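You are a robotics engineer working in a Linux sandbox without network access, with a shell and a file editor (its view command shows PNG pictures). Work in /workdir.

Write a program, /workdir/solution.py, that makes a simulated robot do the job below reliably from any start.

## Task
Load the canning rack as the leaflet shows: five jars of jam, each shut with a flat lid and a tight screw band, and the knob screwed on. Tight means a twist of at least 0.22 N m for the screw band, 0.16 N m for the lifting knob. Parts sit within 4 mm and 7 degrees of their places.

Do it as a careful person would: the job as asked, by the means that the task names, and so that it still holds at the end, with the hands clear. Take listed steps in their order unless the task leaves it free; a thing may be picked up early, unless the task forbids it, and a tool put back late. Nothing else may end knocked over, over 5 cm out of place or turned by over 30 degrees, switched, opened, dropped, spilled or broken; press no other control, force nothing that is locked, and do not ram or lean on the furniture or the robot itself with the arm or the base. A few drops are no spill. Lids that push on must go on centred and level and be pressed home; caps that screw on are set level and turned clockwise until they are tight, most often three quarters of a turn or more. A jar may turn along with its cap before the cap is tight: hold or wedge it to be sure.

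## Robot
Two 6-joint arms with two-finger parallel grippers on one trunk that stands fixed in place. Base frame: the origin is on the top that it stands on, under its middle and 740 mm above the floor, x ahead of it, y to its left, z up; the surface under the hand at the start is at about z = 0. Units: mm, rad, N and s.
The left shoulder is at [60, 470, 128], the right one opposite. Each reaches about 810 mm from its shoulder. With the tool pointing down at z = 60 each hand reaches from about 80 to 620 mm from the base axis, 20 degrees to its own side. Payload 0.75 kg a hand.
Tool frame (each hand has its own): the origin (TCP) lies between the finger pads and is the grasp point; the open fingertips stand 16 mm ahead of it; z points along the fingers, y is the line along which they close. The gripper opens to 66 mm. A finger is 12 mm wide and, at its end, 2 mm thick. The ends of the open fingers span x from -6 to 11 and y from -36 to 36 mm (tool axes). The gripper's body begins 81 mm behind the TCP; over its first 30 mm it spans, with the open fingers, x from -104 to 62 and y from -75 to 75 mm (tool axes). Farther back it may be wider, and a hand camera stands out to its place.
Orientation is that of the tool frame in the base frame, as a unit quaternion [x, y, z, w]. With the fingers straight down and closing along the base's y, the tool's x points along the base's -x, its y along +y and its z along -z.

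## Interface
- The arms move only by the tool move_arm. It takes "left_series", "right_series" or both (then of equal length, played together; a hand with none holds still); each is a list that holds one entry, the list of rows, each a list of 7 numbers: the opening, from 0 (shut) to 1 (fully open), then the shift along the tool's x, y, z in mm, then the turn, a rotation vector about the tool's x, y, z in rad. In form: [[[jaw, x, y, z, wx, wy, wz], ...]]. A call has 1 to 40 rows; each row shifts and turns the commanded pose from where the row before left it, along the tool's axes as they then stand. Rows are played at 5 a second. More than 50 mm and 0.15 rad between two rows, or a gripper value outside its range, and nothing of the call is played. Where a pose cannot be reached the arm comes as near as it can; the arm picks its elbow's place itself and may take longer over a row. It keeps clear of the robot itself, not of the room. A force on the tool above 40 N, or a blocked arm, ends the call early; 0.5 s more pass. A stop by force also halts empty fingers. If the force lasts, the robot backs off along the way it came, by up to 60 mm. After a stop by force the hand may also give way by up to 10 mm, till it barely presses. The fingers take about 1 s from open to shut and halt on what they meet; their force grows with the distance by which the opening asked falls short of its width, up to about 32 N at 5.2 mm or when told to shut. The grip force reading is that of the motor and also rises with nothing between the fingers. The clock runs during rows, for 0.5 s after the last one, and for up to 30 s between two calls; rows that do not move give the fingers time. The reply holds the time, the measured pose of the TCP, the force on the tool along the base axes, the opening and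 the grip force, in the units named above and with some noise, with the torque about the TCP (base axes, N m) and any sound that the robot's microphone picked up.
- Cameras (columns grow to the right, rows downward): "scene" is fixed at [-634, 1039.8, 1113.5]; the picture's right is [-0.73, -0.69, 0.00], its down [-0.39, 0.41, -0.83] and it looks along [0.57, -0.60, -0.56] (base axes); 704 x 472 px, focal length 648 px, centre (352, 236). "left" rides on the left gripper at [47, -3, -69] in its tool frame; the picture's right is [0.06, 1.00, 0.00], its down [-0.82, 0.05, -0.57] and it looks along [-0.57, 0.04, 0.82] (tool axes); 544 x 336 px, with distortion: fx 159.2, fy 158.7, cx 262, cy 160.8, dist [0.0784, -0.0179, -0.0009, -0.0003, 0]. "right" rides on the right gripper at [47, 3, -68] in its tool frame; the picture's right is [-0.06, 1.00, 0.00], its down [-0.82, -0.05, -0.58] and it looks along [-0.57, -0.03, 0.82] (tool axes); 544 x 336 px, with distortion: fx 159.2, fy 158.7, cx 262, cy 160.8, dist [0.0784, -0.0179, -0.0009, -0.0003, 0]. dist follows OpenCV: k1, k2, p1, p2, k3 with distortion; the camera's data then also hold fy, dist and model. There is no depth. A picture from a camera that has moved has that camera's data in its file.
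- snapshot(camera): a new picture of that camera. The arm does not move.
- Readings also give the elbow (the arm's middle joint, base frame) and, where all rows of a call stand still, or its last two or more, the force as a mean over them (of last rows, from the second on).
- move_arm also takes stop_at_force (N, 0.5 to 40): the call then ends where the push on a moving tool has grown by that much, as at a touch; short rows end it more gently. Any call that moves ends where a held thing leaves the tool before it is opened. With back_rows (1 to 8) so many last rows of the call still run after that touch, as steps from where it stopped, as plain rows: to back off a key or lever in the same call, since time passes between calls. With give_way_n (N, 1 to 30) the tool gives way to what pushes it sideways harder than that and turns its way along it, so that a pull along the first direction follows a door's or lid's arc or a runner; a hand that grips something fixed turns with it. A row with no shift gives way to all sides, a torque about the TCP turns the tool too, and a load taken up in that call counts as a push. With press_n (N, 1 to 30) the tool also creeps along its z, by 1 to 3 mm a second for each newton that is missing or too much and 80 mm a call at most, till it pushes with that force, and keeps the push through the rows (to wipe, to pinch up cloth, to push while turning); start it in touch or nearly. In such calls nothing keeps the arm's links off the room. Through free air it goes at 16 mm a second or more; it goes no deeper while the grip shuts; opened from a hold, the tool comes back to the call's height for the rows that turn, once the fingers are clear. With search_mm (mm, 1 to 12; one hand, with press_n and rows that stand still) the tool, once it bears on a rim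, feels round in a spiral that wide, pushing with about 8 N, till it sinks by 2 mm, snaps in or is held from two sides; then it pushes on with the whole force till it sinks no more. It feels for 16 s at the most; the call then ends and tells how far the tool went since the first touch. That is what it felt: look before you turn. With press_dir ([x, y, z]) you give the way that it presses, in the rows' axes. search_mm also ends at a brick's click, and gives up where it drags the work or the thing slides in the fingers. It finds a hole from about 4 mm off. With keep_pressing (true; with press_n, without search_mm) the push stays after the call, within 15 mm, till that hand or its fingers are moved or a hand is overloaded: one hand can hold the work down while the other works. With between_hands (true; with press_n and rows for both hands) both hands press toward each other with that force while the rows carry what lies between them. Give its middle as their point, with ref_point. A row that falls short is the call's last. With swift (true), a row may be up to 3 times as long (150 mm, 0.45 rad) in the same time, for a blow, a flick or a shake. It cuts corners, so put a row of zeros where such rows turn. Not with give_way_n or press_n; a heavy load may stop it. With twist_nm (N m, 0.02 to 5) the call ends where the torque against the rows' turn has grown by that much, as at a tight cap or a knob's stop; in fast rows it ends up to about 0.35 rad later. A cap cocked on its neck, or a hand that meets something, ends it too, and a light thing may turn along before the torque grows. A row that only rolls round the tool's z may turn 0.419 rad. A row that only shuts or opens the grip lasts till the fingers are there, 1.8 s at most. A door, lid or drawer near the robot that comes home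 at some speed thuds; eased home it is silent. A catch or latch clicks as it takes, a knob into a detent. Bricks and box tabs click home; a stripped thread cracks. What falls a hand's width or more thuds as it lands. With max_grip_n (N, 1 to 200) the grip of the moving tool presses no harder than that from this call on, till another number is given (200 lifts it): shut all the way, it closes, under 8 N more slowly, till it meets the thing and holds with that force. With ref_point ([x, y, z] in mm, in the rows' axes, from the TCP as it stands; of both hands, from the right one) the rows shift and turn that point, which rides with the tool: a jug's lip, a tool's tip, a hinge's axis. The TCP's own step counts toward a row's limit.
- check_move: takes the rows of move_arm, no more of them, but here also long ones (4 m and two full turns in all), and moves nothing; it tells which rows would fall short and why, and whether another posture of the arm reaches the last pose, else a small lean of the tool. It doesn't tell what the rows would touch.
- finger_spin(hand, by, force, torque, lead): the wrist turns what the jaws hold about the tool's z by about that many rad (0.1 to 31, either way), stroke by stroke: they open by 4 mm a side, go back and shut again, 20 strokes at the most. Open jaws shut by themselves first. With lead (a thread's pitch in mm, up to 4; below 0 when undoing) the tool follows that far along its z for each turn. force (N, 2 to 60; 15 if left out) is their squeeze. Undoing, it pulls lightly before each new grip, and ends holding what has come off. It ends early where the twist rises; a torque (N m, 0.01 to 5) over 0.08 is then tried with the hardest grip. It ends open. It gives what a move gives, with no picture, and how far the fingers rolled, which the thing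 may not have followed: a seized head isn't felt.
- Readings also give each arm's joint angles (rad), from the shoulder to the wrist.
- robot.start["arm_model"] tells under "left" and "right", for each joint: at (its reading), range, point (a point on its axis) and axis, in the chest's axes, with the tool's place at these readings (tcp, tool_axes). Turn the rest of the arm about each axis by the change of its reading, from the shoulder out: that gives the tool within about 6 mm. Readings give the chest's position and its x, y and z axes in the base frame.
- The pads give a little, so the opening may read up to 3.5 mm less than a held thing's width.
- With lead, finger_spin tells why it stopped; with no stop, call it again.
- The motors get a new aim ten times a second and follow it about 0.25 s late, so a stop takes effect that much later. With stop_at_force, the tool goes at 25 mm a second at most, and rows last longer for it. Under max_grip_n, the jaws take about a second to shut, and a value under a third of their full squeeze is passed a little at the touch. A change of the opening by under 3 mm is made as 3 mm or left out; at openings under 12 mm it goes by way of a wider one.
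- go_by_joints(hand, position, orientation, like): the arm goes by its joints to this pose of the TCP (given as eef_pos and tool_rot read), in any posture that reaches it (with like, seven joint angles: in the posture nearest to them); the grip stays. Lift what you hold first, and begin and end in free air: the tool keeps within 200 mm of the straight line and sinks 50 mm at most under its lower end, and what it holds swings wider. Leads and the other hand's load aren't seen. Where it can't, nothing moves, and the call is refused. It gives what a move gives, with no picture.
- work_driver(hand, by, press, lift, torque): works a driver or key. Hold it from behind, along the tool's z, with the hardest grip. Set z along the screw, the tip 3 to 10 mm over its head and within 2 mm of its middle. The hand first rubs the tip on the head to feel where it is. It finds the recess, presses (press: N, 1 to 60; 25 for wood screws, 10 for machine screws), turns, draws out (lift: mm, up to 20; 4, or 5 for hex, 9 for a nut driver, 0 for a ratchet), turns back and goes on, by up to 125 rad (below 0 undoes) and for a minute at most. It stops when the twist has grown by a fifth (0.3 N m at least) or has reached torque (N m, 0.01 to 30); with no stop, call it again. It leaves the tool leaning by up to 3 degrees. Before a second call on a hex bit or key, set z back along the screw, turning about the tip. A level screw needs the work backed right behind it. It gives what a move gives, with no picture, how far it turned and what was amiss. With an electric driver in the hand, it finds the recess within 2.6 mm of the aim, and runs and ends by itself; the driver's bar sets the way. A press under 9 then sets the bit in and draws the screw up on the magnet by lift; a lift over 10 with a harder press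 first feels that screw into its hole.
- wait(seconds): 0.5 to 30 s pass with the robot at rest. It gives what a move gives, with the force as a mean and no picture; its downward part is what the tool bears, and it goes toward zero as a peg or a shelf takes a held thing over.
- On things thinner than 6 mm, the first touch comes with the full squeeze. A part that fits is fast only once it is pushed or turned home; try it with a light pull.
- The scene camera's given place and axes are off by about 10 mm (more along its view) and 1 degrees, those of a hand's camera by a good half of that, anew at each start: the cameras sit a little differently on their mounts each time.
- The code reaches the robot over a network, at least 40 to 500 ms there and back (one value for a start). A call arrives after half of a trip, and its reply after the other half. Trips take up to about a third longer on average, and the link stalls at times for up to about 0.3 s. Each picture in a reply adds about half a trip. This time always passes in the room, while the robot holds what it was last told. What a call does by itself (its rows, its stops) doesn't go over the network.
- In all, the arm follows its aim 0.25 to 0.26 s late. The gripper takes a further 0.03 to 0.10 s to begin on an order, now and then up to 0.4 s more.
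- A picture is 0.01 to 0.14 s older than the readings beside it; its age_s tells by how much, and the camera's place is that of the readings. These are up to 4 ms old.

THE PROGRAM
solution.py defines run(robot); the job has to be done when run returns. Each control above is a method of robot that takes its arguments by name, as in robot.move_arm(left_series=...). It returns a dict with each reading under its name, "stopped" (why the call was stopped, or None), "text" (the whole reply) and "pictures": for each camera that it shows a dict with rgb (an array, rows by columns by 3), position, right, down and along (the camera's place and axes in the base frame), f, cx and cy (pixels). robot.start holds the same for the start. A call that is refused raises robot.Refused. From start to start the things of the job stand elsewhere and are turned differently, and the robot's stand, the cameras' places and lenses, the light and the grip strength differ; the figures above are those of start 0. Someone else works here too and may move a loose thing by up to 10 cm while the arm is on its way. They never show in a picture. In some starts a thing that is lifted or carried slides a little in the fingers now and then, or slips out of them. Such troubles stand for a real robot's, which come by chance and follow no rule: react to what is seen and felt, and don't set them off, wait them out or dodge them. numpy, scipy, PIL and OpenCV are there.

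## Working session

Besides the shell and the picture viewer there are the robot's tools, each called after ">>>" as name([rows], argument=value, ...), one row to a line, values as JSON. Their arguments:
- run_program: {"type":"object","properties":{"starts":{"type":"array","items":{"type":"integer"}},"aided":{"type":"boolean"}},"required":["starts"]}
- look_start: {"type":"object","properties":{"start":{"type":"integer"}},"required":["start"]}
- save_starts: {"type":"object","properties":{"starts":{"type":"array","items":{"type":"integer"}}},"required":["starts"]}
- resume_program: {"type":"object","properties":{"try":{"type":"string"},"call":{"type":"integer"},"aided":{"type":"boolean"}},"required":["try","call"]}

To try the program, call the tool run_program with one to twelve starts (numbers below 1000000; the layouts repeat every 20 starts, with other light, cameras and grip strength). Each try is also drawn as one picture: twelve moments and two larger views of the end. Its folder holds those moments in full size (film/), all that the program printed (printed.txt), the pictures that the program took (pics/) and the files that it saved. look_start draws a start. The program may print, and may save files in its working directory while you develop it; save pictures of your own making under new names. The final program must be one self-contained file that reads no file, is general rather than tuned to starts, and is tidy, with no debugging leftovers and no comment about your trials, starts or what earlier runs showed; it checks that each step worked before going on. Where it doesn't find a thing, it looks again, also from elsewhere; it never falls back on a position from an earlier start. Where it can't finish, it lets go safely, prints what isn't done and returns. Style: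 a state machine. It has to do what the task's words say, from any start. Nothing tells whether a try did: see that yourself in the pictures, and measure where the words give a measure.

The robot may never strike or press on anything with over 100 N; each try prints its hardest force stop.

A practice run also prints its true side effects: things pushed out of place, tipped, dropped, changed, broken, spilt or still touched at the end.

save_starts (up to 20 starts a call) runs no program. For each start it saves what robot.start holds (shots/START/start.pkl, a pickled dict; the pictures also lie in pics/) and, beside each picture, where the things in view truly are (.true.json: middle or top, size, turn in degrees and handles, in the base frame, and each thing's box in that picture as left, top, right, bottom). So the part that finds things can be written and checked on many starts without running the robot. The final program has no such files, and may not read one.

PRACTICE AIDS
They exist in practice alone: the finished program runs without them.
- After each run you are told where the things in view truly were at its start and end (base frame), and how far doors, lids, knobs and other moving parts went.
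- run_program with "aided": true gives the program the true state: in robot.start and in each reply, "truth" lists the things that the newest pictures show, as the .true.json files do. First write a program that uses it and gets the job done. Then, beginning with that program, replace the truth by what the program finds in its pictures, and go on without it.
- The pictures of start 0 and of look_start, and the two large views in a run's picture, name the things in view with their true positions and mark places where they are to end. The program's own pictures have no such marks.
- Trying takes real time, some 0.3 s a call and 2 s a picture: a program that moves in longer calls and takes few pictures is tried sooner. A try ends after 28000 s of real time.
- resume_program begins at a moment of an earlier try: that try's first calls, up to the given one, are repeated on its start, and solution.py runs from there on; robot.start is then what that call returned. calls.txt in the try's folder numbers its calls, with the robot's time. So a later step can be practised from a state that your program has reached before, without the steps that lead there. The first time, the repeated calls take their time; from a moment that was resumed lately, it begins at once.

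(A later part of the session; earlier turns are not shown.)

```bash
cd /workdir; cat dev/p3_view.py
```

```text
# ---------------------------------------------------------------- pictures

# A finger's outline in the tool frame, with y counted from the inner face: far edge, tip, near edge.
FINGER = np.array([[[-2.28, 0, 15.85], [-26.96, 6.89, -52.07]],
                   [[-2.28, 0, 15.85], [7.48, 0, 15.87]],
                   [[7.48, 1.78, 15.87], [17.83, 24.64, -35.95]]])
WOOD_HUES = np.array([0.23, -0.31])


def blur(image, sigma):
    return cv2.GaussianBlur(image, (0, 0), sigma)


def sample(image, uv):
    """The image's values at pixel places."""
    flat = np.asarray(uv, np.float32).reshape(-1, 2)
    padded = np.resize(flat, (-(-max(len(flat), 1) // 256), 256, 2))
    values = cv2.remap(image, padded, None, cv2.INTER_LINEAR, borderMode=cv2.BORDER_REPLICATE)
    return values.reshape(-1, *image.shape[2:])[:len(flat)].reshape(uv.shape[:-1] + image.shape[2:])


def fit(residual, x, spread, scale=0.5, rounds=4):
    """Robust Gauss-Newton for residuals in pixels; x is drawn toward 0 with the given spread."""
    x, spread = np.array(x, float), np.asarray(spread, float)
    for _ in range(rounds):
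        r = residual(x)
        slopes = np.stack([(residual(x + e * 1e-3) - r) * 1e3 for e in np.diag(spread)], 1)
        weighted = slopes.T / (scale ** 2 + r ** 2)
        x -= spread * np.linalg.solve(weighted @ slopes + np.eye(len(x)), weighted @ r + x / spread)
    return x


def steepest(profiles, steps, reach):
    """Where each profile (sampled every half pixel) rises most within reach, and by how much."""
    rise = profiles[:, 4:] - profiles[:, :-4]
    places = steps[2:-2]
    best = np.where(np.abs(places) <= reach, rise * (1 - 0.3 * (places / reach) ** 2), -np.inf).argmax(1)
    near = np.clip(best[:, None] + np.arange(-3, 4), 0, len(places) - 1)
    weights = np.maximum(np.take_along_axis(rise, near, 1), 0) ** 3 + 1e-12
    return (weights * places[near]).sum(1) / weights.sum(1), rise[np.arange(len(rise)), best]


def across(uv, normals, reach):
    """Pixel places along each normal, and their distances."""
    steps = np.arange(-np.ceil(reach) - 2.5, np.ceil(reach) + 2.6, 0.5)
    return uv[:, None] + steps[:, None] * normals[:, None], steps


def camera_pose(picture):
    axes = np.array([picture["right"], picture["down"], picture["along"]]).T
    return frame(rot(rotvec(axes)), picture["position"])


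class View:
    """A picture of a hand's camera, with the tool's pose and the camera's place on the tool."""

    def __init__(self, picture, tool, mount, width, cast=(0.0, 0.0)):
        self.rgb = blur(picture["rgb"].astype(np.float32), 0.5)
        self.grey = self.rgb.mean(2)
        self.size = np.array(self.grey.shape[::-1])
        self.focal = np.array([picture["f"], picture.get("fy", picture["f"])])
        self.centre = np.array([picture["cx"], picture["cy"]]) - 0.5
        self.dist = picture.get("dist", np.zeros(5))
        self.tool, self.mount, self.width, self.cast = tool, mount, width, cast
        self.free = self.beside_fingers()

    @property
    def pose(self):
        return self.tool @ self.mount

    @property
    def eye(self):
        return self.pose[:3, 3]

    @cached_property
    def hues(self):
        """How much redder and how much bluer than green each pixel is, less the camera's cast."""
        red, green, blue = np.log(blur(self.rgb, 0.7) + 3).transpose(2, 0, 1)
        return red - green - self.cast[0], blue - green - self.cast[1]

    def wood_cast(self):
        """The camera's cast, from the hues of the wooden top."""
        wood = np.dstack(self.hues)[self.colours["wood"] * self.free > 0.9]
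        return self.cast + np.median(wood, 0) - WOOD_HUES if len(wood) > 2000 else self.cast

    @cached_property
    def colours(self):
        """For each colour of the job, 1 at the pixels that have it."""
        red, blue = self.hues
        wood = (red > 0.0) & (red < 0.6) & (blue < -0.14) & (red + blue > -0.25)
        teal = (red < -0.13) & (red + blue < -0.1) & (blue > -0.16)
        light = self.grey / np.percentile(self.grey[self.free > 0], 40)
        jam = (red > 0.3) & (red + blue > 0.27)
        masks = {"jam": jam, "glossy jam": jam | ((light > 1.2) & (red > 0.15) & (red + blue > 0.09)),
                 "steel": (red + blue > -0.07) & (red < 0.22) & (blue > -0.14) & (self.grey > 50),
                 "gold": (blue < -0.16) & (red + blue < -0.16),
                 "black": (light < 0.58) & (red + blue > -0.1) & (red < 0.3),
                 "wood": wood, "table": wood | teal}
        return {name: blur(mask.astype(np.float32), 0.7) for name, mask in masks.items()}

    def pixels(self, local):
        """Pixel places of points in the camera's frame."""
        k1, k2, p1, p2 = self.dist[:4]
        depth = np.maximum(local[..., 2], 1.0)
        x, y = local[..., 0] / depth, local[..., 1] / depth
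        r2 = np.minimum(x * x + y * y, 3.6)
        gain = 1 + r2 * (k1 + r2 * k2)
        return np.stack([x * gain + 2 * p1 * x * y + p2 * (r2 + 2 * x * x),
                         y * gain + p1 * (r2 + 2 * y * y) + 2 * p2 * x * y], -1) * self.focal + self.centre

    def project(self, points, pose=None):
        """Pixel places of points in the base frame, or in the frame of the given pose."""
        return self.pixels(apply(inv(self.pose) if pose is None else inv(self.pose) @ pose, points))

    def rays(self, uv):
        local = np.concatenate([(uv - self.centre) / self.focal, np.ones(uv.shape[:-1] + (1,))], -1)
        for _ in range(8):
            local[..., :2] += 0.9 * (uv - self.pixels(local)) / self.focal
        return unit(local @ self.pose[:3, :3].T)

    def on_plane(self, uv, height, pose=np.eye(4)):
        """Where the pixels' rays meet the plane at this height, in the frame of the pose."""
        eye, rays = apply(inv(pose), self.eye), self.rays(uv) @ pose[:3, :3]
        return eye + rays * ((height - eye[2]) / np.minimum(rays[..., 2:], -1e-3))

    def beside_fingers(self):
        """1 for the pixels that show neither the fingers nor the picture's border."""
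        free = np.zeros(self.grey.shape, np.uint8)
        free[3:-3, 3:-3] = 1
        shares = np.linspace(0, 1.15, 12)[:, None]
        far, _, near = FINGER[:, :1] + shares * (FINGER[:, 1:] - FINGER[:, :1])
        for side in (1, -1):
            outline = (np.vstack([far[::-1], FINGER[1, 1:], near]) + [0, self.width / 2, 0]) * [1, side, 1]
            uv = self.project(outline, self.tool)
            edge = self.centre[0] + side * 900
            uv = np.vstack([uv, [[edge, uv[-1, 1] - 25], [edge, 900], [uv[0, 0], 900]]])
            cv2.fillPoly(free, [uv.round().astype(np.int32)], 0)
        return cv2.erode(free, np.ones((5, 5), np.uint8)).astype(np.float32)

    def hide(self, pose, radius, height):
        """Leaves out the pixels that a round thing with its top at this pose covers."""
        circle = radius * np.array([level(a) for a in np.linspace(0, 2 * np.pi, 24)])
        uv = self.project(np.vstack([circle, circle - height * UP]), pose)
        self.free = cv2.fillConvexPoly(self.free.copy(), cv2.convexHull(uv.round().astype(np.int32)), 0.0)

    def shows(self, uv):
        return sample(self.free, uv) > 0.9

    def plan(self, image, low, high, height, cell, pose=None):
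        """The image as seen from above on a level plane: values, visibility and the cells' places."""
        x, y = np.meshgrid(np.arange(low[0], high[0], cell), np.arange(low[1], high[1], cell), indexing="ij")
        points = np.stack([x, y, np.full(x.shape, float(height))], -1)
        uv = self.project(points, pose)
        return sample(image, uv), self.shows(uv), points


def find_mount(views, nominal):
    """The camera's true place on the tool, from the outlines of the fingers; None if they don't fit."""
    shares = [np.linspace(0.08, 0.92, 24), np.linspace(0.25, 0.75, 4), np.linspace(0.08, 0.85, 24)]
    line = np.vstack([a + t[:, None] * (b - a) for (a, b), t in zip(FINGER, shares)])
    ahead = np.vstack([np.tile(unit(b - a), (len(t), 1)) for (a, b), t in zip(FINGER, shares)])
    outward = np.r_[np.full(24, -1.0), np.ones(28)]
    spread = np.array([6, 6, 10, 0.01, 0.01, 0.01])

    def mount(x):
        return nominal @ frame(rot(x[3:]), x[:3])

    def outline(view, x):
        points = np.stack([line, line + ahead]) + [0, view.width / 2, 0]
        uv, beyond = view.pixels(apply(inv(mount(x)), np.concatenate([points, points * [1, -1, 1]], 1)))
        return uv, unit(beyond - uv)[:, ::-1] * [1, -1] * np.r_[outward, -outward][:, None]

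    def contrast(x, gap):
        total = 0.0
        for view, soft in zip(views, softened):
            uv, normals = outline(view, x)
            total += np.clip(sample(soft, uv + gap * normals) - sample(soft, uv - gap * normals), -0.3, 0.6).mean()
        return total

    def misfit(x):
        return np.concatenate([((outline(view, x)[0] - uv) * normals).sum(1)[ok] for view, uv, normals, ok in edges])

    softened = [np.log(blur(view.grey, 1.5) + 5) for view in views]
    draws, x = np.random.default_rng(0), np.zeros(6)
    for count, width, gap in ((500, 0.85, 8), (300, 0.3, 5), (200, 0.1, 3)):
        x = max([x, *(x + draws.normal(size=(count, 6)) * spread * width)], key=lambda v: contrast(v, gap))
    for reach in (8, 5, 3, 2.5):
        edges = []
        for view in views:
            uv, normals = outline(view, x)
            places, steps = across(uv, normals, reach)
            profiles = sample(view.grey, places)
            rough = steepest(np.log(profiles + 10), steps, reach)[0]
            uv = uv + rough[:, None] * normals
            places, steps = across(uv, normals, 1.5)
            offsets, rise = steepest(sample(view.grey, places), steps, 1.5)
            inside = ((uv > 3) & (uv < view.size - 4)).all(1)
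            edges.append((view, uv + offsets[:, None] * normals, normals, inside & (rise > 8)))
        x = fit(misfit, x, spread, 0.4)
    return mount(x) if (np.abs(misfit(x)) < 0.6).sum() > 50 * len(views) else None


# ---------------------------------------------------------------- the rack

PLATE_RADIUS, PLATE_TOP, HOLE_PITCH = 101.0, 6.0, 12.0
HOLES = np.array([HOLE_PITCH * (k + 4 / 3) * level(2 * np.pi * i / count) + PLATE_TOP * UP
                  for k, count in enumerate((8, 14, 20, 27, 33, 39, 46)) for i in range(count)])
HOLE_TREE = cKDTree(HOLES)
LOOKALIKE = 0.955  # a turn of the plate after which its outer holes lie nearly as before


def dark_spots(view, low, high, pose=None):
    """Pixel places of the hole-sized dark spots at the height of the rack's plate."""
    shade, seen, points = view.plan(np.log(view.grey + 5), low, high, PLATE_TOP, 0.75, pose)
    spots = blur(shade, 4.0) - blur(shade, 1.7)
    i, j = np.nonzero(((spots == ndimage.maximum_filter(spots, 9)) & (spots > 0.09) & seen)[2:-2, 2:-2])
    i, j = i + 2, j + 2
    top, before, after = spots[i, j], np.stack([spots[i - 1, j], spots[i, j - 1]]), np.stack([spots[i + 1, j], spots[i, j + 1]])
    places = points[i, j]
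    places[:, :2] += (0.375 * (after - before) / (2 * top - after - before + 1e-9)).T
    return view.project(places, pose)


def match_holes(view, uv, rack, spread, gates=(3.5, 2.0, 1.2)):
    """Fits the rack's pose to the dark spots; gives it and the number of holes that match."""
    x = np.zeros(6)
    for gate in gates:
        gaps, which = HOLE_TREE.query(view.on_plane(uv, PLATE_TOP, nudged(rack, x)))
        near = gaps < gate
        if near.sum() < 8:
            return rack, 0
        x = fit(lambda v: (view.project(HOLES[which[near]], nudged(rack, v)) - uv[near]).ravel(), x, spread, gate / 4, 3)
    rack = nudged(rack, x)
    return rack, int((HOLE_TREE.query(view.on_plane(uv, PLATE_TOP, rack))[0] < 0.9).sum())


def search_rack(view, low, high):
    """The rack's pose from the pattern of its holes, looked for in a stretch of the top; or None."""
    uv = dark_spots(view, np.subtract(low, PLATE_RADIUS), np.add(high, PLATE_RADIUS))
    red, green, blue = sample(blur(view.rgb, 3), uv).T
    uv = uv[(red < 1.35 * blue) & (green < 1.25 * red)]
    if len(uv) < 40:
        return None
    spots = view.on_plane(uv, PLATE_TOP)[:, :2]
    tree = cKDTree(spots)
    regular = (np.abs(tree.query(spots, 5)[0][:, 1:] - 13) < 4.5).sum(1) >= 3
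    if regular.sum() < 25:
        return None
    middle = spots[regular][np.argmax(cKDTree(spots[regular]).query_ball_point(spots[regular], 70, return_length=True))]
    for _ in range(4):
        middle = spots[regular & (np.linalg.norm(spots - middle, axis=1) < 110)].mean(0)
    near = np.linalg.norm(spots - middle, axis=1) < 135
    uv, spots = uv[near], spots[near]
    centres = middle + np.stack(np.meshgrid(*[np.arange(-50, 50.1, 1.25)] * 2), -1).reshape(-1, 2)
    rounds = np.linalg.norm(spots - centres[:, None], axis=2) / HOLE_PITCH
    scales = np.arange(0.92, 1.081, 0.02)
    scores = np.array([(np.cos(2 * np.pi * (rounds * s - 4 / 3)) * (rounds * s < 7.9)).sum(1) for s in scales])
    scores[scores < ndimage.maximum_filter(scores.reshape(-1, 81, 81), 3).reshape(scores.shape)] = 0
    spread = np.array([15, 15, 15, 0.06, 0.06, 0.06])
    best, most = None, 39
    for s, c in zip(*np.unravel_index(np.argsort(-scores, axis=None)[:4], scores.shape)):
        start = frame(origin=view.eye + scales[s] * (np.r_[centres[c], 0] - view.eye))

        def off_circle(x):
            radii = np.hypot(*view.on_plane(uv, PLATE_TOP, nudged(start, x))[:, :2].T) / HOLE_PITCH - 4 / 3
            return HOLE_PITCH * (radii - np.clip(np.round(radii), 0, 6))

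        rack = nudged(start, fit(off_circle, np.zeros(6), spread, 1.0, 6))
        places = view.on_plane(uv, PLATE_TOP, rack)
        turns = [rot(UP * a) for a in np.radians(np.arange(0, 360, 0.75))]
        turn = max(turns, key=lambda t: np.exp(-HOLE_TREE.query(places @ t)[0] ** 2 / 4).sum())
        rack, count = match_holes(view, uv, rack @ frame(turn), spread)
        if count > most:
            best, most = rack, count
        if count > 0.7 * len(uv):
            break
    if best is None:
        return None
    return max((track_rack(view, best @ frame(rot(UP * LOOKALIKE * k))) for k in (0, 1, -1, 2, -2)), key=lambda f: f[1])[0]


def track_rack(view, rack, spread=(6, 6, 6, 0.03, 0.03, 0.03)):
    """The rack's pose near a known one, and the number of holes that bear it out."""
    uv = dark_spots(view, (-102, -102), (102, 102), rack)
    return match_holes(view, uv, rack, spread)


def likely_racks(view, near, reach=115.0, cell=1.5):
    """Level poses of the rack round a place for which most dark spots fall on holes, even where jars hide many."""
    uv = dark_spots(view, near - reach - PLATE_RADIUS, near + reach + PLATE_RADIUS)
    spots = view.on_plane(uv, PLATE_TOP)[:, :2] - (near - reach)
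    size, peaks = int(2 * reach / cell), []
    for turn in np.radians(np.arange(360)):
        cells = np.floor((spots[:, None] - (HOLES @ rot(UP * turn).T)[:, :2]) / cell).astype(int).reshape(-1, 2)
        cells = cells[((cells >= 0) & (cells < size)).all(1)]
        votes = blur(np.bincount(cells @ [size, 1], minlength=size * size).reshape(size, size).astype(np.float32), 0.8)
        peaks.append((votes.max(), turn, np.unravel_index(votes.argmax(), votes.shape)))
    return [frame(rot(UP * turn), [*(near - reach + cell * np.add(place, 0.5)), 0]) for _, turn, place in sorted(peaks)[-8:]]
```

```bash
cd /workdir; cat dev/p4_things.py
```

```text
# ---------------------------------------------------------------- jars, lids, bands and the knob

RADIAL = np.array([level(a) for a in np.linspace(0, 2 * np.pi, 72, endpoint=False)])
OPPONENT = np.array([[0.17, 1.0, 0.35], [0.17, -1.0, 0.35], [0.17, 0.0, -0.7]])
MAT_TOP = 8.0
FAR_SIDE = 540.0  # beyond it stand the leaflet, with its pictures of the things, and maybe a wall


class Kind:
    """A round thing. Its pose has the origin in the middle of its top and z up its axis.

    Each ring of its outline is (radius, height, side, inner, tint). Side 1 is the arc toward the
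    camera and -1 the far one; an inner ring is seen against what lies inside it; tint is 1 where the
    kind's colour is on the thing's own side of the ring and -1 where it is on the other.
    """

    def __init__(self, name, width, height, top, slant, colour, face, rings):
        self.name, self.width, self.height, self.top, self.slant = name, width, height, top, slant
        self.colour, self.face, self.rings = colour, face, np.array(rings, float)

    def outline(self, view, pose):
        """Points of the outline that the view shows, their pixels, the way into the thing and their tints."""
        eye = apply(inv(pose), view.eye)
        radius, height, side, inner, _ = self.rings.T[:, :, None]
        points = radius[..., None] * RADIAL + height[..., None] * UP
        sight = unit(eye - points)
        shown = (sight * RADIAL).sum(2) * side > 0.03
        for k in np.flatnonzero(inner):
            passing = points + sight * ((height[k] - height) / sight[..., 2])[..., None]
            blocked = (inner > 0) & (np.hypot(passing[..., 0], passing[..., 1]) > radius[k] - 0.3)
            blocked[k] = False
            shown &= ~blocked
        ring, place = np.nonzero(shown)
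        points, inward = points[shown], RADIAL[place] * (2 * inner[ring] - 1)
        uv = view.project(points, pose)
        normals = unit(view.project(points + np.cross(UP, inward), pose) - uv)[:, ::-1] * [1, -1]
        normals *= np.sign(((view.project(points + inward, pose) - uv) * normals).sum(1))[:, None]
        clear = view.shows(uv - 3 * normals) & view.shows(uv)
        return points[clear], uv[clear], normals[clear], self.rings[ring[clear], 4]


JAR = Kind("jar", 55, 66, 72, 0.17, "glossy jam", (0, 17), [(21.5, -8.9, -1, 1, -1), (20.9, 0, 1, 1, -1), (24.4, 0.2, -1, 0, 0)])
LID = Kind("lid", 50, 5, 19, 0.05, "steel", (0, 23), [(25.05, 0, -1, 0, 1), (25.1, -0.5, 1, 0, 1)])
BAND = Kind("band", 57, 15, 21, 0.15, "gold", (21, 28), [(28.6, -0.5, -1, 0, 1), (20.5, -0.5, 1, 1, 1), (28.1, -15.8, 1, 0, 1)])
KNOB = Kind("knob", 32, 26, 26, 0.05, "black", (0, 14), [(15.7, -2.2, -1, 0, 1), (15.7, -13.6, 1, 0, 1)])
LYING = {KNOB: 1.71, JAR: np.pi / 2}  # the tilt of one that rests on its side
MIDDLE = {KNOB: 7.0, JAR: 33.0}  # how far below its top a fallen one is gripped


def hull(*rings):
    """Points of a convex round part, from its (radius, height) rings."""
    return np.vstack([radius * RADIAL[::3] + height * UP for radius, height in rings])


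KNOB_PARTS = [hull((13.5, 0), (15.5, -2), (15.5, -12), (8, -17)), hull((8, -17), (8, -26))]  # head and stem
JAR_PARTS = [hull((24.5, -63)), hull((24.5, -62), (24.5, -16)), hull((24.5, -15), (24.5, 0)), hull((20, -4))]  # foot, jam, neck, mouth


def colour_edges(view, uv, normals, reach):
    """Where the colour first leaves the background's, along each normal; and whether it does so clearly."""
    for span, softness in ((reach, 12.0), (1.0, 1e3)):
        places, steps = across(uv, normals, span)
        colours = sample(view.rgb, places) @ OPPONENT
        gap = np.linalg.norm(colours - colours[:, :3].mean(1, keepdims=True), axis=2)
        offsets, rise = steepest(gap * softness / (gap + softness), steps, span)
        uv = uv + offsets[:, None] * normals
    return uv, rise > 3.0


def search_outline(kind, views, guess, spread):
    """The nudge of the guess, out of many random ones, that lays the outline on the strongest edges."""
    draws, middle, scatter = np.random.default_rng(0), np.zeros(6), np.diag(spread ** 2)
    for gap in (4.0, 3.0, 2.5, 2.0, 1.5):
        tries = draws.multivariate_normal(middle, scatter, 250)
        turns = Rotation.from_rotvec(tries[:, 3:]).as_matrix() @ guess[:3, :3]
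        scores = -0.004 * ((tries / spread) ** 2).sum(1)
        for view in views:
            points, _, normals, tints = kind.outline(view, nudged(guess, middle))
            uv = view.project(points @ turns.transpose(0, 2, 1) + (guess[:3, 3] + tries[:, :3])[:, None])
            within, without = uv + gap * normals, uv - gap * normals
            contrast = np.linalg.norm((sample(view.rgb, within) - sample(view.rgb, without)) @ OPPONENT, axis=2)
            colour = view.colours[kind.colour]
            marks = contrast / (contrast + 20) + 0.5 * tints * (sample(colour, within) - sample(colour, without))
            scores += marks.sum(1) / max(len(points), 20) / len(views)
        best = tries[np.argsort(-scores)[:20]]
        middle, scatter = best.mean(0), 1.5 * np.cov(best.T) + np.diag((0.04 * spread) ** 2)
    return middle


def fit_thing(kind, views, guess, spread, search=True):
    """The pose near the guess that fits the outline in these views, and the share of the outline that bears it out."""
    spread = np.r_[spread, 1e-6]
    x = search_outline(kind, views, guess, spread) if search else np.zeros(6)

    def misfit(x):
        pose = nudged(guess, x)
        return np.concatenate([((view.project(points, pose) - uv) * normals).sum(1) for view, points, uv, normals in edges])

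    for reach in (3, 2, 1.5):
        edges, count = [], 0
        for view in views:
            points, uv, normals, _ = kind.outline(view, nudged(guess, x))
            uv, clear = colour_edges(view, uv, normals, reach)
            edges.append((view, points[clear], uv[clear], normals[clear]))
            count += len(points)
        if count < 25:
            return guess, 0.0
        x = fit(misfit, x, spread, 0.25 * reach, 3)
    return nudged(guess, x), float((np.abs(misfit(x)) < 0.7).sum() / max(count, 45))


def fit_standing(kind, view, guess, spread, slant):
    """Fits a thing that may stand tilted. One view can feign a tilt, so an upright fit goes first if it is as good."""
    straight = fit_thing(kind, [view], upright(guess), [spread, spread, spread, 0.02, 0.02])
    tilted = fit_thing(kind, [view], guess, [spread, spread, spread, slant, slant])
    return tilted if tilted[1] > straight[1] + 0.04 and angle(tilted[0][:3, 2], UP) < 0.55 else straight


def dark_edges(view, middle):
    """Seen from above round a place: cells whose sum over a shape is the length of its outline that is dark within."""
    shade, seen, _ = view.plan(np.log(view.grey + 5), middle - 36, middle + 35.5, middle[2], 1.0)
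    slopes = np.array(np.gradient(blur(shade, 1.2))) * seen
    slopes /= np.linalg.norm(slopes, axis=0) + 0.03
    return np.gradient(slopes[0], axis=0) + np.gradient(slopes[1], axis=1)


def tilted_axes(tilt, way):
    """The axes of a thing whose top is tilted toward a heading."""
    return rot(tilt * np.cross(UP, level(way)))


def paint(parts, pose, eye, middle, size):
    """Seen from above round a place: for each cell, the number (from 1) of the part that the eye sees there, or 0."""
    shape = np.zeros((size, size), np.uint8)
    sights = [apply(pose, part) - eye for part in parts]
    for k in np.argsort([-np.linalg.norm(rays.mean(0)) for rays in sights]):
        cells = (eye + sights[k] * (middle[2] - eye[2]) / sights[k][:, 2:] - middle + size / 2)[:, 1::-1]
        cv2.fillConvexPoly(shape, cv2.convexHull((16 * cells).astype(np.int32)), int(k) + 1, shift=4)
    return shape


def best_rest(match, middle, depth, starts, spread, rounds):
    """The pose that matches best, and how well, by a random search from each (tilt, way); its middle lies at this depth."""
    def pose_of(x):
        return reaching(tilted_axes(*x[3:]), -depth * UP, middle + x[:3])

    draws, fits = np.random.default_rng(0), []
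    for tilt, way in starts:
        x = np.array([0, 0, 0, tilt, way])
        for width in np.geomspace(1, 0.1, rounds):
            x = max([x, *(x + width * np.array(spread) * draws.normal(size=(30, 5)))], key=lambda v: match(pose_of(v)))
        fits.append((pose_of(x), match(pose_of(x)) - 0.01 * tilt))
    return max(fits, key=lambda f: f[1])


def fit_knob(views, middle):
    """The pose of the knob near a place, whichever way up it rests, and the share of its outline that shows there."""
    patches, several = [(view.eye, dark_edges(view, middle)) for view in views], len(views) > 1

    def match(pose):
        shapes = [(paint(KNOB_PARTS, pose, eye, middle, len(edges)) > 0, edges) for eye, edges in patches]
        return np.mean([edges[shape].sum() / (3.8 * np.sqrt(shape.sum() + 50)) for shape, edges in shapes])

    starts = [(0, 0), (np.pi, 0), *product((1.1, LYING[KNOB]), np.arange(0, 6, np.pi / 4))]
    return best_rest(match, middle, 10, starts, [5, 5, 4 * several, 0, 0.4], 24 if several else 4)


def jar_marks(view, middle):
    """Seen from above round a place: how each cell speaks for the background and for each part of a jar."""
    jam, seen, _ = view.plan(view.colours["glossy jam"], middle - 60, middle + 59.5, middle[2], 1.0)
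    blue = view.plan(np.log(view.rgb[..., 2] + 5), middle - 60, middle + 59.5, middle[2], 1.0)[0]
    pale = np.clip((blue - np.median(blue[jam < 0.5])) / 0.3, 0, 1)
    return seen * np.array([0 * jam, jam / 2, 2 * jam - 1, pale * (1 - jam) - jam, 2 * jam - 1])


def fit_fallen_jar(views, middle):
    """The pose of a jar that lies or leans near a place, and how much of it the colours bear out."""
    patches, several = [(view.eye, jar_marks(view, middle)) for view in views], len(views) > 1

    def match(pose):
        shapes = [(paint(JAR_PARTS, pose, eye, middle, marks.shape[1]), marks) for eye, marks in patches]
        return np.mean([np.take_along_axis(marks, shape[None], 0).sum() for shape, marks in shapes]) / 2800

    starts = product((0.7, LYING[JAR]), np.arange(0, 6, np.pi / 3))
    return best_rest(match, middle, JAR.height / 2, starts, [7, 7, 5 * several, 0.15 * several, 0.4], 20 if several else 6)


def resting(kind, place, tilt, way):
    """The pose of a jar or the knob at rest on a place, with its top tilted toward a heading."""
    axes = tilted_axes(tilt, way)
    points = np.vstack(KNOB_PARTS) if kind is KNOB else hull((kind.width / 2, 0), (kind.width / 2, -kind.height))
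    return frame(axes, place + MIDDLE[kind] * axes[:, 2] * [1, 1, 0] - (points @ axes[2]).min() * UP)


def disc(inside, outside, cell):
    steps = np.arange(-np.ceil(outside / cell), np.ceil(outside / cell) + 1) * cell
    radii = np.hypot(*np.meshgrid(steps, steps))
    kernel = ((radii >= inside) & (radii <= outside)).astype(np.float32)
    return kernel / kernel.sum()


def likely_places(kind, view, low, high, height):
    """Places at this height where a patch of the kind's colour and size shows, the best first."""
    colour, seen, points = view.plan(view.colours[kind.colour], np.subtract(low, 40), np.add(high, 40), height, 2.0)
    seen = (seen & (np.linalg.norm((points - view.eye)[..., :2], axis=2) < 1.7 * (view.eye[2] - height))).astype(np.float32)

    def share(inside, outside):
        kernel = disc(inside, outside, 2.0)
        shown = cv2.filter2D(seen, -1, kernel, borderType=cv2.BORDER_CONSTANT)
        return cv2.filter2D(colour * seen, -1, kernel, borderType=cv2.BORDER_CONSTANT) / (shown + 0.02), shown

    inside, outside = kind.face
    score, shown = share(inside, outside)
    score = score - 0.8 * share(outside + 5, outside + 10)[0] - (0.3 * share(0, inside - 7)[0] if inside else 0)
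    score = blur(np.where(shown > 0.7, score, 0), 1.0)
    peaks = (score == ndimage.maximum_filter(score, 11)) & (score > 0.3)
    places = points[peaks][np.argsort(-score[peaks])]
    return [p for p in places if (p[:2] > low).all() and (p[:2] < high).all()][:12]


def share_of(view, colour, pose, radii):
    """How much of these circles round the pose's origin has the colour, of what the view shows of them."""
    uv = view.project(RADIAL * np.reshape(radii, (-1, 1, 1)), pose).reshape(-1, 2)
    shown = view.shows(uv)
    return float(sample(view.colours[colour], uv)[shown].sum() / max(shown.sum(), 1))


def face_share(kind, view, pose):
    inside, outside = kind.face
    return share_of(view, kind.colour, pose, np.linspace(inside + 1.5, outside - 3, 3))


def is_there(kind, view, pose, quality):
    """Tells whether a fit bears a thing out. Glare may take the colour of its face."""
    return pose[2, 3] > kind.height - 7 and (quality > 0.85 or (quality > 0.6 and face_share(kind, view, pose) > 0.3))


def find_things(kind, view, low, high, *guesses):
    """The things of a kind that the view shows at the guesses or in a stretch of the table: (pose, quality) each."""
    found, heights = [], [kind.top, kind.height] if kind is LID else [kind.top]  # a lid may have fallen off its stand
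    places = [place for height in heights for place in likely_places(kind, view, low, high, height)]
    for place in places + [guess[:3, 3] for guess in guesses]:
        if any(np.linalg.norm(pose[:3, 3] - place) < 0.6 * kind.width for pose, _ in found):
            continue
        if kind is KNOB:
            pose, quality = fit_knob([view], place - 6 * UP)
            pose = frame(origin=[*apply(pose, -7 * UP)[:2], kind.top])
        else:
            pose, quality = fit_standing(kind, view, frame(origin=place), 4, kind.slant)
        if quality < 0.6 or not kind.height - 8 < pose[2, 3] < kind.top + 14 or (kind is not KNOB and face_share(kind, view, pose) < 0.4):
            continue
        table = share_of(view, "table", frame(origin=pose[:3, 3]), kind.width / 2 + np.array([10, 18]))
        if table > (0.8 if pose[0, 3] > FAR_SIDE else 0.35) or (kind is KNOB and quality > 0.68 and pose[0, 3] < FAR_SIDE):
            found.append((pose, quality))
    return found


def find_fallen_jars(view, low, high):
    """The middles of the jars in a stretch of the table that the view shows and that aren't left out of it."""
    found = []
    for place in likely_places(JAR, view, low, high, MAT_TOP + JAR.width / 2)[:4]:
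        pose, quality = fit_fallen_jar([view], place)
        middle = apply(pose, -MIDDLE[JAR] * UP)
        print('    fallen?', middle, pose[:3, 2], '%.2f' % quality)  #dbg
        if quality > 0.6 and middle[0] < FAR_SIDE and all(np.linalg.norm(middle - other) > 45 for other in found):
            found.append(middle)
    return found
```

```bash
cd /workdir; cat dev/p5_hand.py
```

```text
# ---------------------------------------------------------------- a hand with its camera

OFFSET_SPREAD = np.radians([1.3, 0.5, 0.5, 3.0, 2.2, 2.5])


def box(*spans):
    return np.stack(np.meshgrid(*[np.linspace(a, b, int(np.ceil((b - a) / 12)) + 1) for a, b in spans]), -1).reshape(-1, 3)


def gripper_points(width):
    """Points of the gripper in the tool frame: fingers, rail, bracket, camera and wrist."""
    fingers = [(x, side * (width / 2 + y), 16 - h) for h in range(0, 97, 6) for side in (1, -1)
               for x in np.linspace(max(-2.3 - 0.365 * h, -28), min(7.5 + 0.2 * h, 20), 3 + h // 16)
               for y in (0.1 * h, min(2 + 0.44 * h, 34))]
    return np.vstack([fingers, box((-28, 22), (-75, 75), (-108, -81)), box((-106, -20), (-25, 25), (-140, -94)),
                      box((30, 62), (-16, 16), (-88, -57)), box((-28, 28), (-35, 35), (-230, -108))])


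class Hand(Arm):
    """An arm with its camera, and the pose in the tool frame of what it holds."""

    def __init__(self, robot, side):
        super().__init__(robot, side)
        self.nominal = inv(self.tool) @ camera_pose(robot.start["pictures"][side])
        self.mount, self.cast = self.nominal, np.zeros(2)
        self.kind = self.held = self.sureness = None

    def look(self):
        return View(self.robot.snapshot(camera=self.side)["pictures"][self.side], self.pose, self.mount, self.width, self.cast)

    def bearing(self, point):
        return heading_of(point - self.shoulder)

    def within_reach(self, pose):
        """The pose, with the fingers leant from or toward the shoulder as far as the reach needs; or None."""
        axis = np.cross(level(self.bearing(pose[:3, 3])), UP)
        for lean in (0, 0.06, -0.06, 0.12, -0.12, 0.2, -0.2, 0.3, -0.3, 0.4, -0.4, 0.5, -0.5, 0.65):
            leant = nudged(pose, np.r_[0, 0, 0, lean * axis])
            if self.posture(leant) is not None:
                return leant
        return None

    def above(self, pose, height):
        """The pose at this height, within reach."""
        high = self.within_reach(raised(pose, height - pose[2, 3]))
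        if high is None:
            raise Trouble(f"the {self.side} arm can't get above {np.round(pose[:3, 3])}")
        return high

    def rise(self, height):
        if self.pose[2, 3] < height - 12:
            self.move(self.above(self.pose, height), settle=0)

    def fly(self, pose, height):
        """Up to the height, across, and down to the pose if that is lower."""
        self.rise(height)
        self.travel(self.above(pose, max(height, pose[2, 3])))
        if pose[2, 3] < height - 1:
            self.move(pose)

    def carry(self, pose, obstacles, floor):
        """Takes what it holds to the pose or above it: gently, and no higher than the floor and the obstacles on the way ask.

        An obstacle is (x, y, radius, top).
        """
        gap = difference(pose, self.pose)
        way = [self.pose, *self.way_to(pose, int(max(np.linalg.norm(gap[:3]) / 13, np.linalg.norm(gap[3:]) / 0.1)) + 1)]
        sunk = 1.1 * self.kind.height  # it may slide a little
        foot = np.vstack([share * self.kind.width * RADIAL[::6] for share in (0.5, 0.2)]) - sunk * UP
        points, needs = np.vstack([gripper_points(self.width), apply(self.held, foot)]), []
        for stop in way:
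            places = apply(stop, points)
            near = np.linalg.norm(places[:, None, :2] - obstacles[:, :2], axis=2) < obstacles[:, 2] + 10
            tops = np.maximum(np.where(near, obstacles[:, 3], 0).max(1), floor)
            needs.append(stop[2, 3] + (tops + 12 - places[:, 2]).max())
        needs[0], needs[-1] = max(needs[0], self.pose[2, 3]), max(needs[-1], pose[2, 3])
        heights = [max(need - 0.8 * apart(stop, other) for need, other in zip(needs, way)) for stop in way]
        print('    carry', np.round(heights[::3]), heights[-1] - pose[2, 3])  #dbg
        self.move(*(self.above(stop, height) for stop, height in zip(way, heights)), step=24)

    def line_up(self, pose, point, height, axis=UP):
        """Brings the tool over the pose, so that one of its points stands this far up the axis from its place."""
        place = apply(pose, point)
        goal = self.solve(pose, self.q + self.offsets)
        if goal is None:
            raise Trouble(f"the {self.side} arm can't reach {np.round(place)}")
        start = self.forward(self.inched(goal, point, place + (height + 10) * axis))[0]
        self.move(start, step=20, settle=3)
        if apart(self.pose, start) > 3:
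            self.move(start)
        for more in (4.5, 2.5, 1.2, 0):
            off = apply(self.pose, point) - place
            if off @ axis < height - 0.5 or (more < 4 and np.linalg.norm(np.cross(off, axis)) < 0.45):
                break
            self.inch(point, place + min(height + more, off @ axis - 0.8) * axis)
            print('      inch', apply(self.pose, point) - place - (height + more) * axis)  #dbg

    def lower(self, pose, point, entry, beyond):
        """Down to a pose whose last stretch is a fit, and a little beyond, pressing lightly; gives the height that is left."""
        self.line_up(pose, point, entry + 2.5)
        place = apply(pose, point)
        for height in np.linspace(entry, -beyond, int(np.clip((entry + beyond) / 3.4, 1, 3)) + 1)[1:]:
            self.inch(point, place + height * UP, free=False)
            left = apply(self.pose, point) - place
            print('      down', '%.1f' % height, left, self.reply[self.side + '_contact_force'])  #dbg
            if left[2] > height + 2.2:
                break
        return left[2]

    def grip(self, width, force=200):
        """Shuts the fingers on a thing of this width."""
        self.set_jaw(0, max_grip_n=force)
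        if not -6 < self.width - width < 3:
            raise Trouble(f"the {self.side} fingers shut to {self.width:.0f} mm on a thing of {width:.0f} mm")

    def wring(self, twist, step):
        """Twists what the fingers grip, step by step, until it bears this torque about the upright; tells whether it does.

        Where the fingers slip before that, several readings of three quarters of it will do.
        """
        shares = []
        for _ in range(12):
            if not self.play(self.roll(step, step / 2 + 1e-6)):
                break
            about_upright = self.reply[self.side + "_moment"][2]
            print('      twist %.2f %.2f' % (self.twist, about_upright))  #dbg
            shares.append(min(self.twist, about_upright / 0.75) / twist)
            if shares[-1] > 1 or self.twist > 1.5 * twist:
                return True
        return sum(share > 0.75 for share in shares) >= 3

    def take(self, kind, thing, force):
        """Shuts the fingers on the thing at this pose."""
        self.grip(kind.width, force)
        self.kind, self.held, self.sureness = kind, inv(self.pose) @ thing, 0.6
        self.held[1, 3] = 0

    def let_go(self):
        """Eases the arm and opens the fingers."""
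        rows = self.bear(0) + self.still(1)
        self.jaw, self.kind = 1.0, None
        self.play(rows + self.still(3))

    def holds(self):
        return self.kind is not None and 0.45 * self.kind.width < self.width < self.kind.width + 5

    def check_hold(self, view):
        """Measures how the thing sits in the fingers and leaves it out of the view; tells whether it shows clearly."""
        if not self.holds():
            raise Trouble(f"the {self.kind.name} slipped out of the fingers")
        own = copy(view)
        own.tool = np.eye(4)
        down = -self.held[:3, 2] * min(1.0, self.kind.height / 40)
        held, quality = fit_thing(self.kind, [own], self.held, [1.5, 0.5, 1.5, 0.015, 0.06])
        if quality < 0.75:
            fits = [fit_thing(self.kind, [own], shifted(self.held, slide * down), [4, 0.5, 4, 0.03, 0.2]) for slide in (0, 8, 16)]
            better = max(fits, key=lambda f: f[1])
            held, quality = better if better[1] > quality + 0.1 else (held, quality)
        print('    held', held[:3, 3].round(1), held[:3, 2], '%.2f' % quality, 'was', self.held[:3, 3].round(1), self.held[:3, 2], self.width)  #dbg
        slid = np.linalg.norm(difference(held, self.held) * [1, 1, 0.7, 25, 25, 0]) > 2.5
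        if quality > (0.6 if slid else self.sureness):
            self.held, self.sureness = held, quality
        view.hide(view.tool @ self.held, self.kind.width / 2 + 2, self.kind.height)
        return quality > 0.55


def find_offsets(hands, sightings):
    """Sets the arms' joint offsets from (hand, joint readings, rack in the tool frame) of a rack at rest.

    Gives the rack's pose and the hands of the sightings that agree with it.
    """
    roughs = [hand.forward(q)[0] @ seen for hand, q, seen in sightings]
    rough = min(roughs, key=lambda r: sum(angle(r[:3, 0], other[:3, 0]) for other in roughs))
    start = frame(rot(UP * heading_of(rough[:3, 0])), rough[:3, 3] * [1, 1, 0])

    def rack(x):
        return nudged(start, np.r_[x[12:14], 0, 0, 0, x[14]])

    def misfit(x):
        offsets = dict(zip(hands, x[:12].reshape(2, 6)))
        return np.concatenate([difference(hand.forward(q + offsets[hand])[0] @ seen, rack(x)) * [1, 1, 1, 250, 250, 250]
                               for hand, q, seen in sightings])

    x = np.zeros(15)
    for scale in (20, 3, 0.5):
        x = fit(misfit, x, np.r_[OFFSET_SPREAD, OFFSET_SPREAD, 60, 60, 0.3], scale)
    for hand, offsets in zip(hands, x[:12].reshape(2, 6)):
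        hand.offsets = offsets
    print("    misfit", np.abs(misfit(x)).reshape(-1, 6).max(1))  #dbg
    return rack(x), [s[0] for s, errors in zip(sightings, misfit(x).reshape(-1, 6)) if np.abs(errors).max() < 3.5]
```

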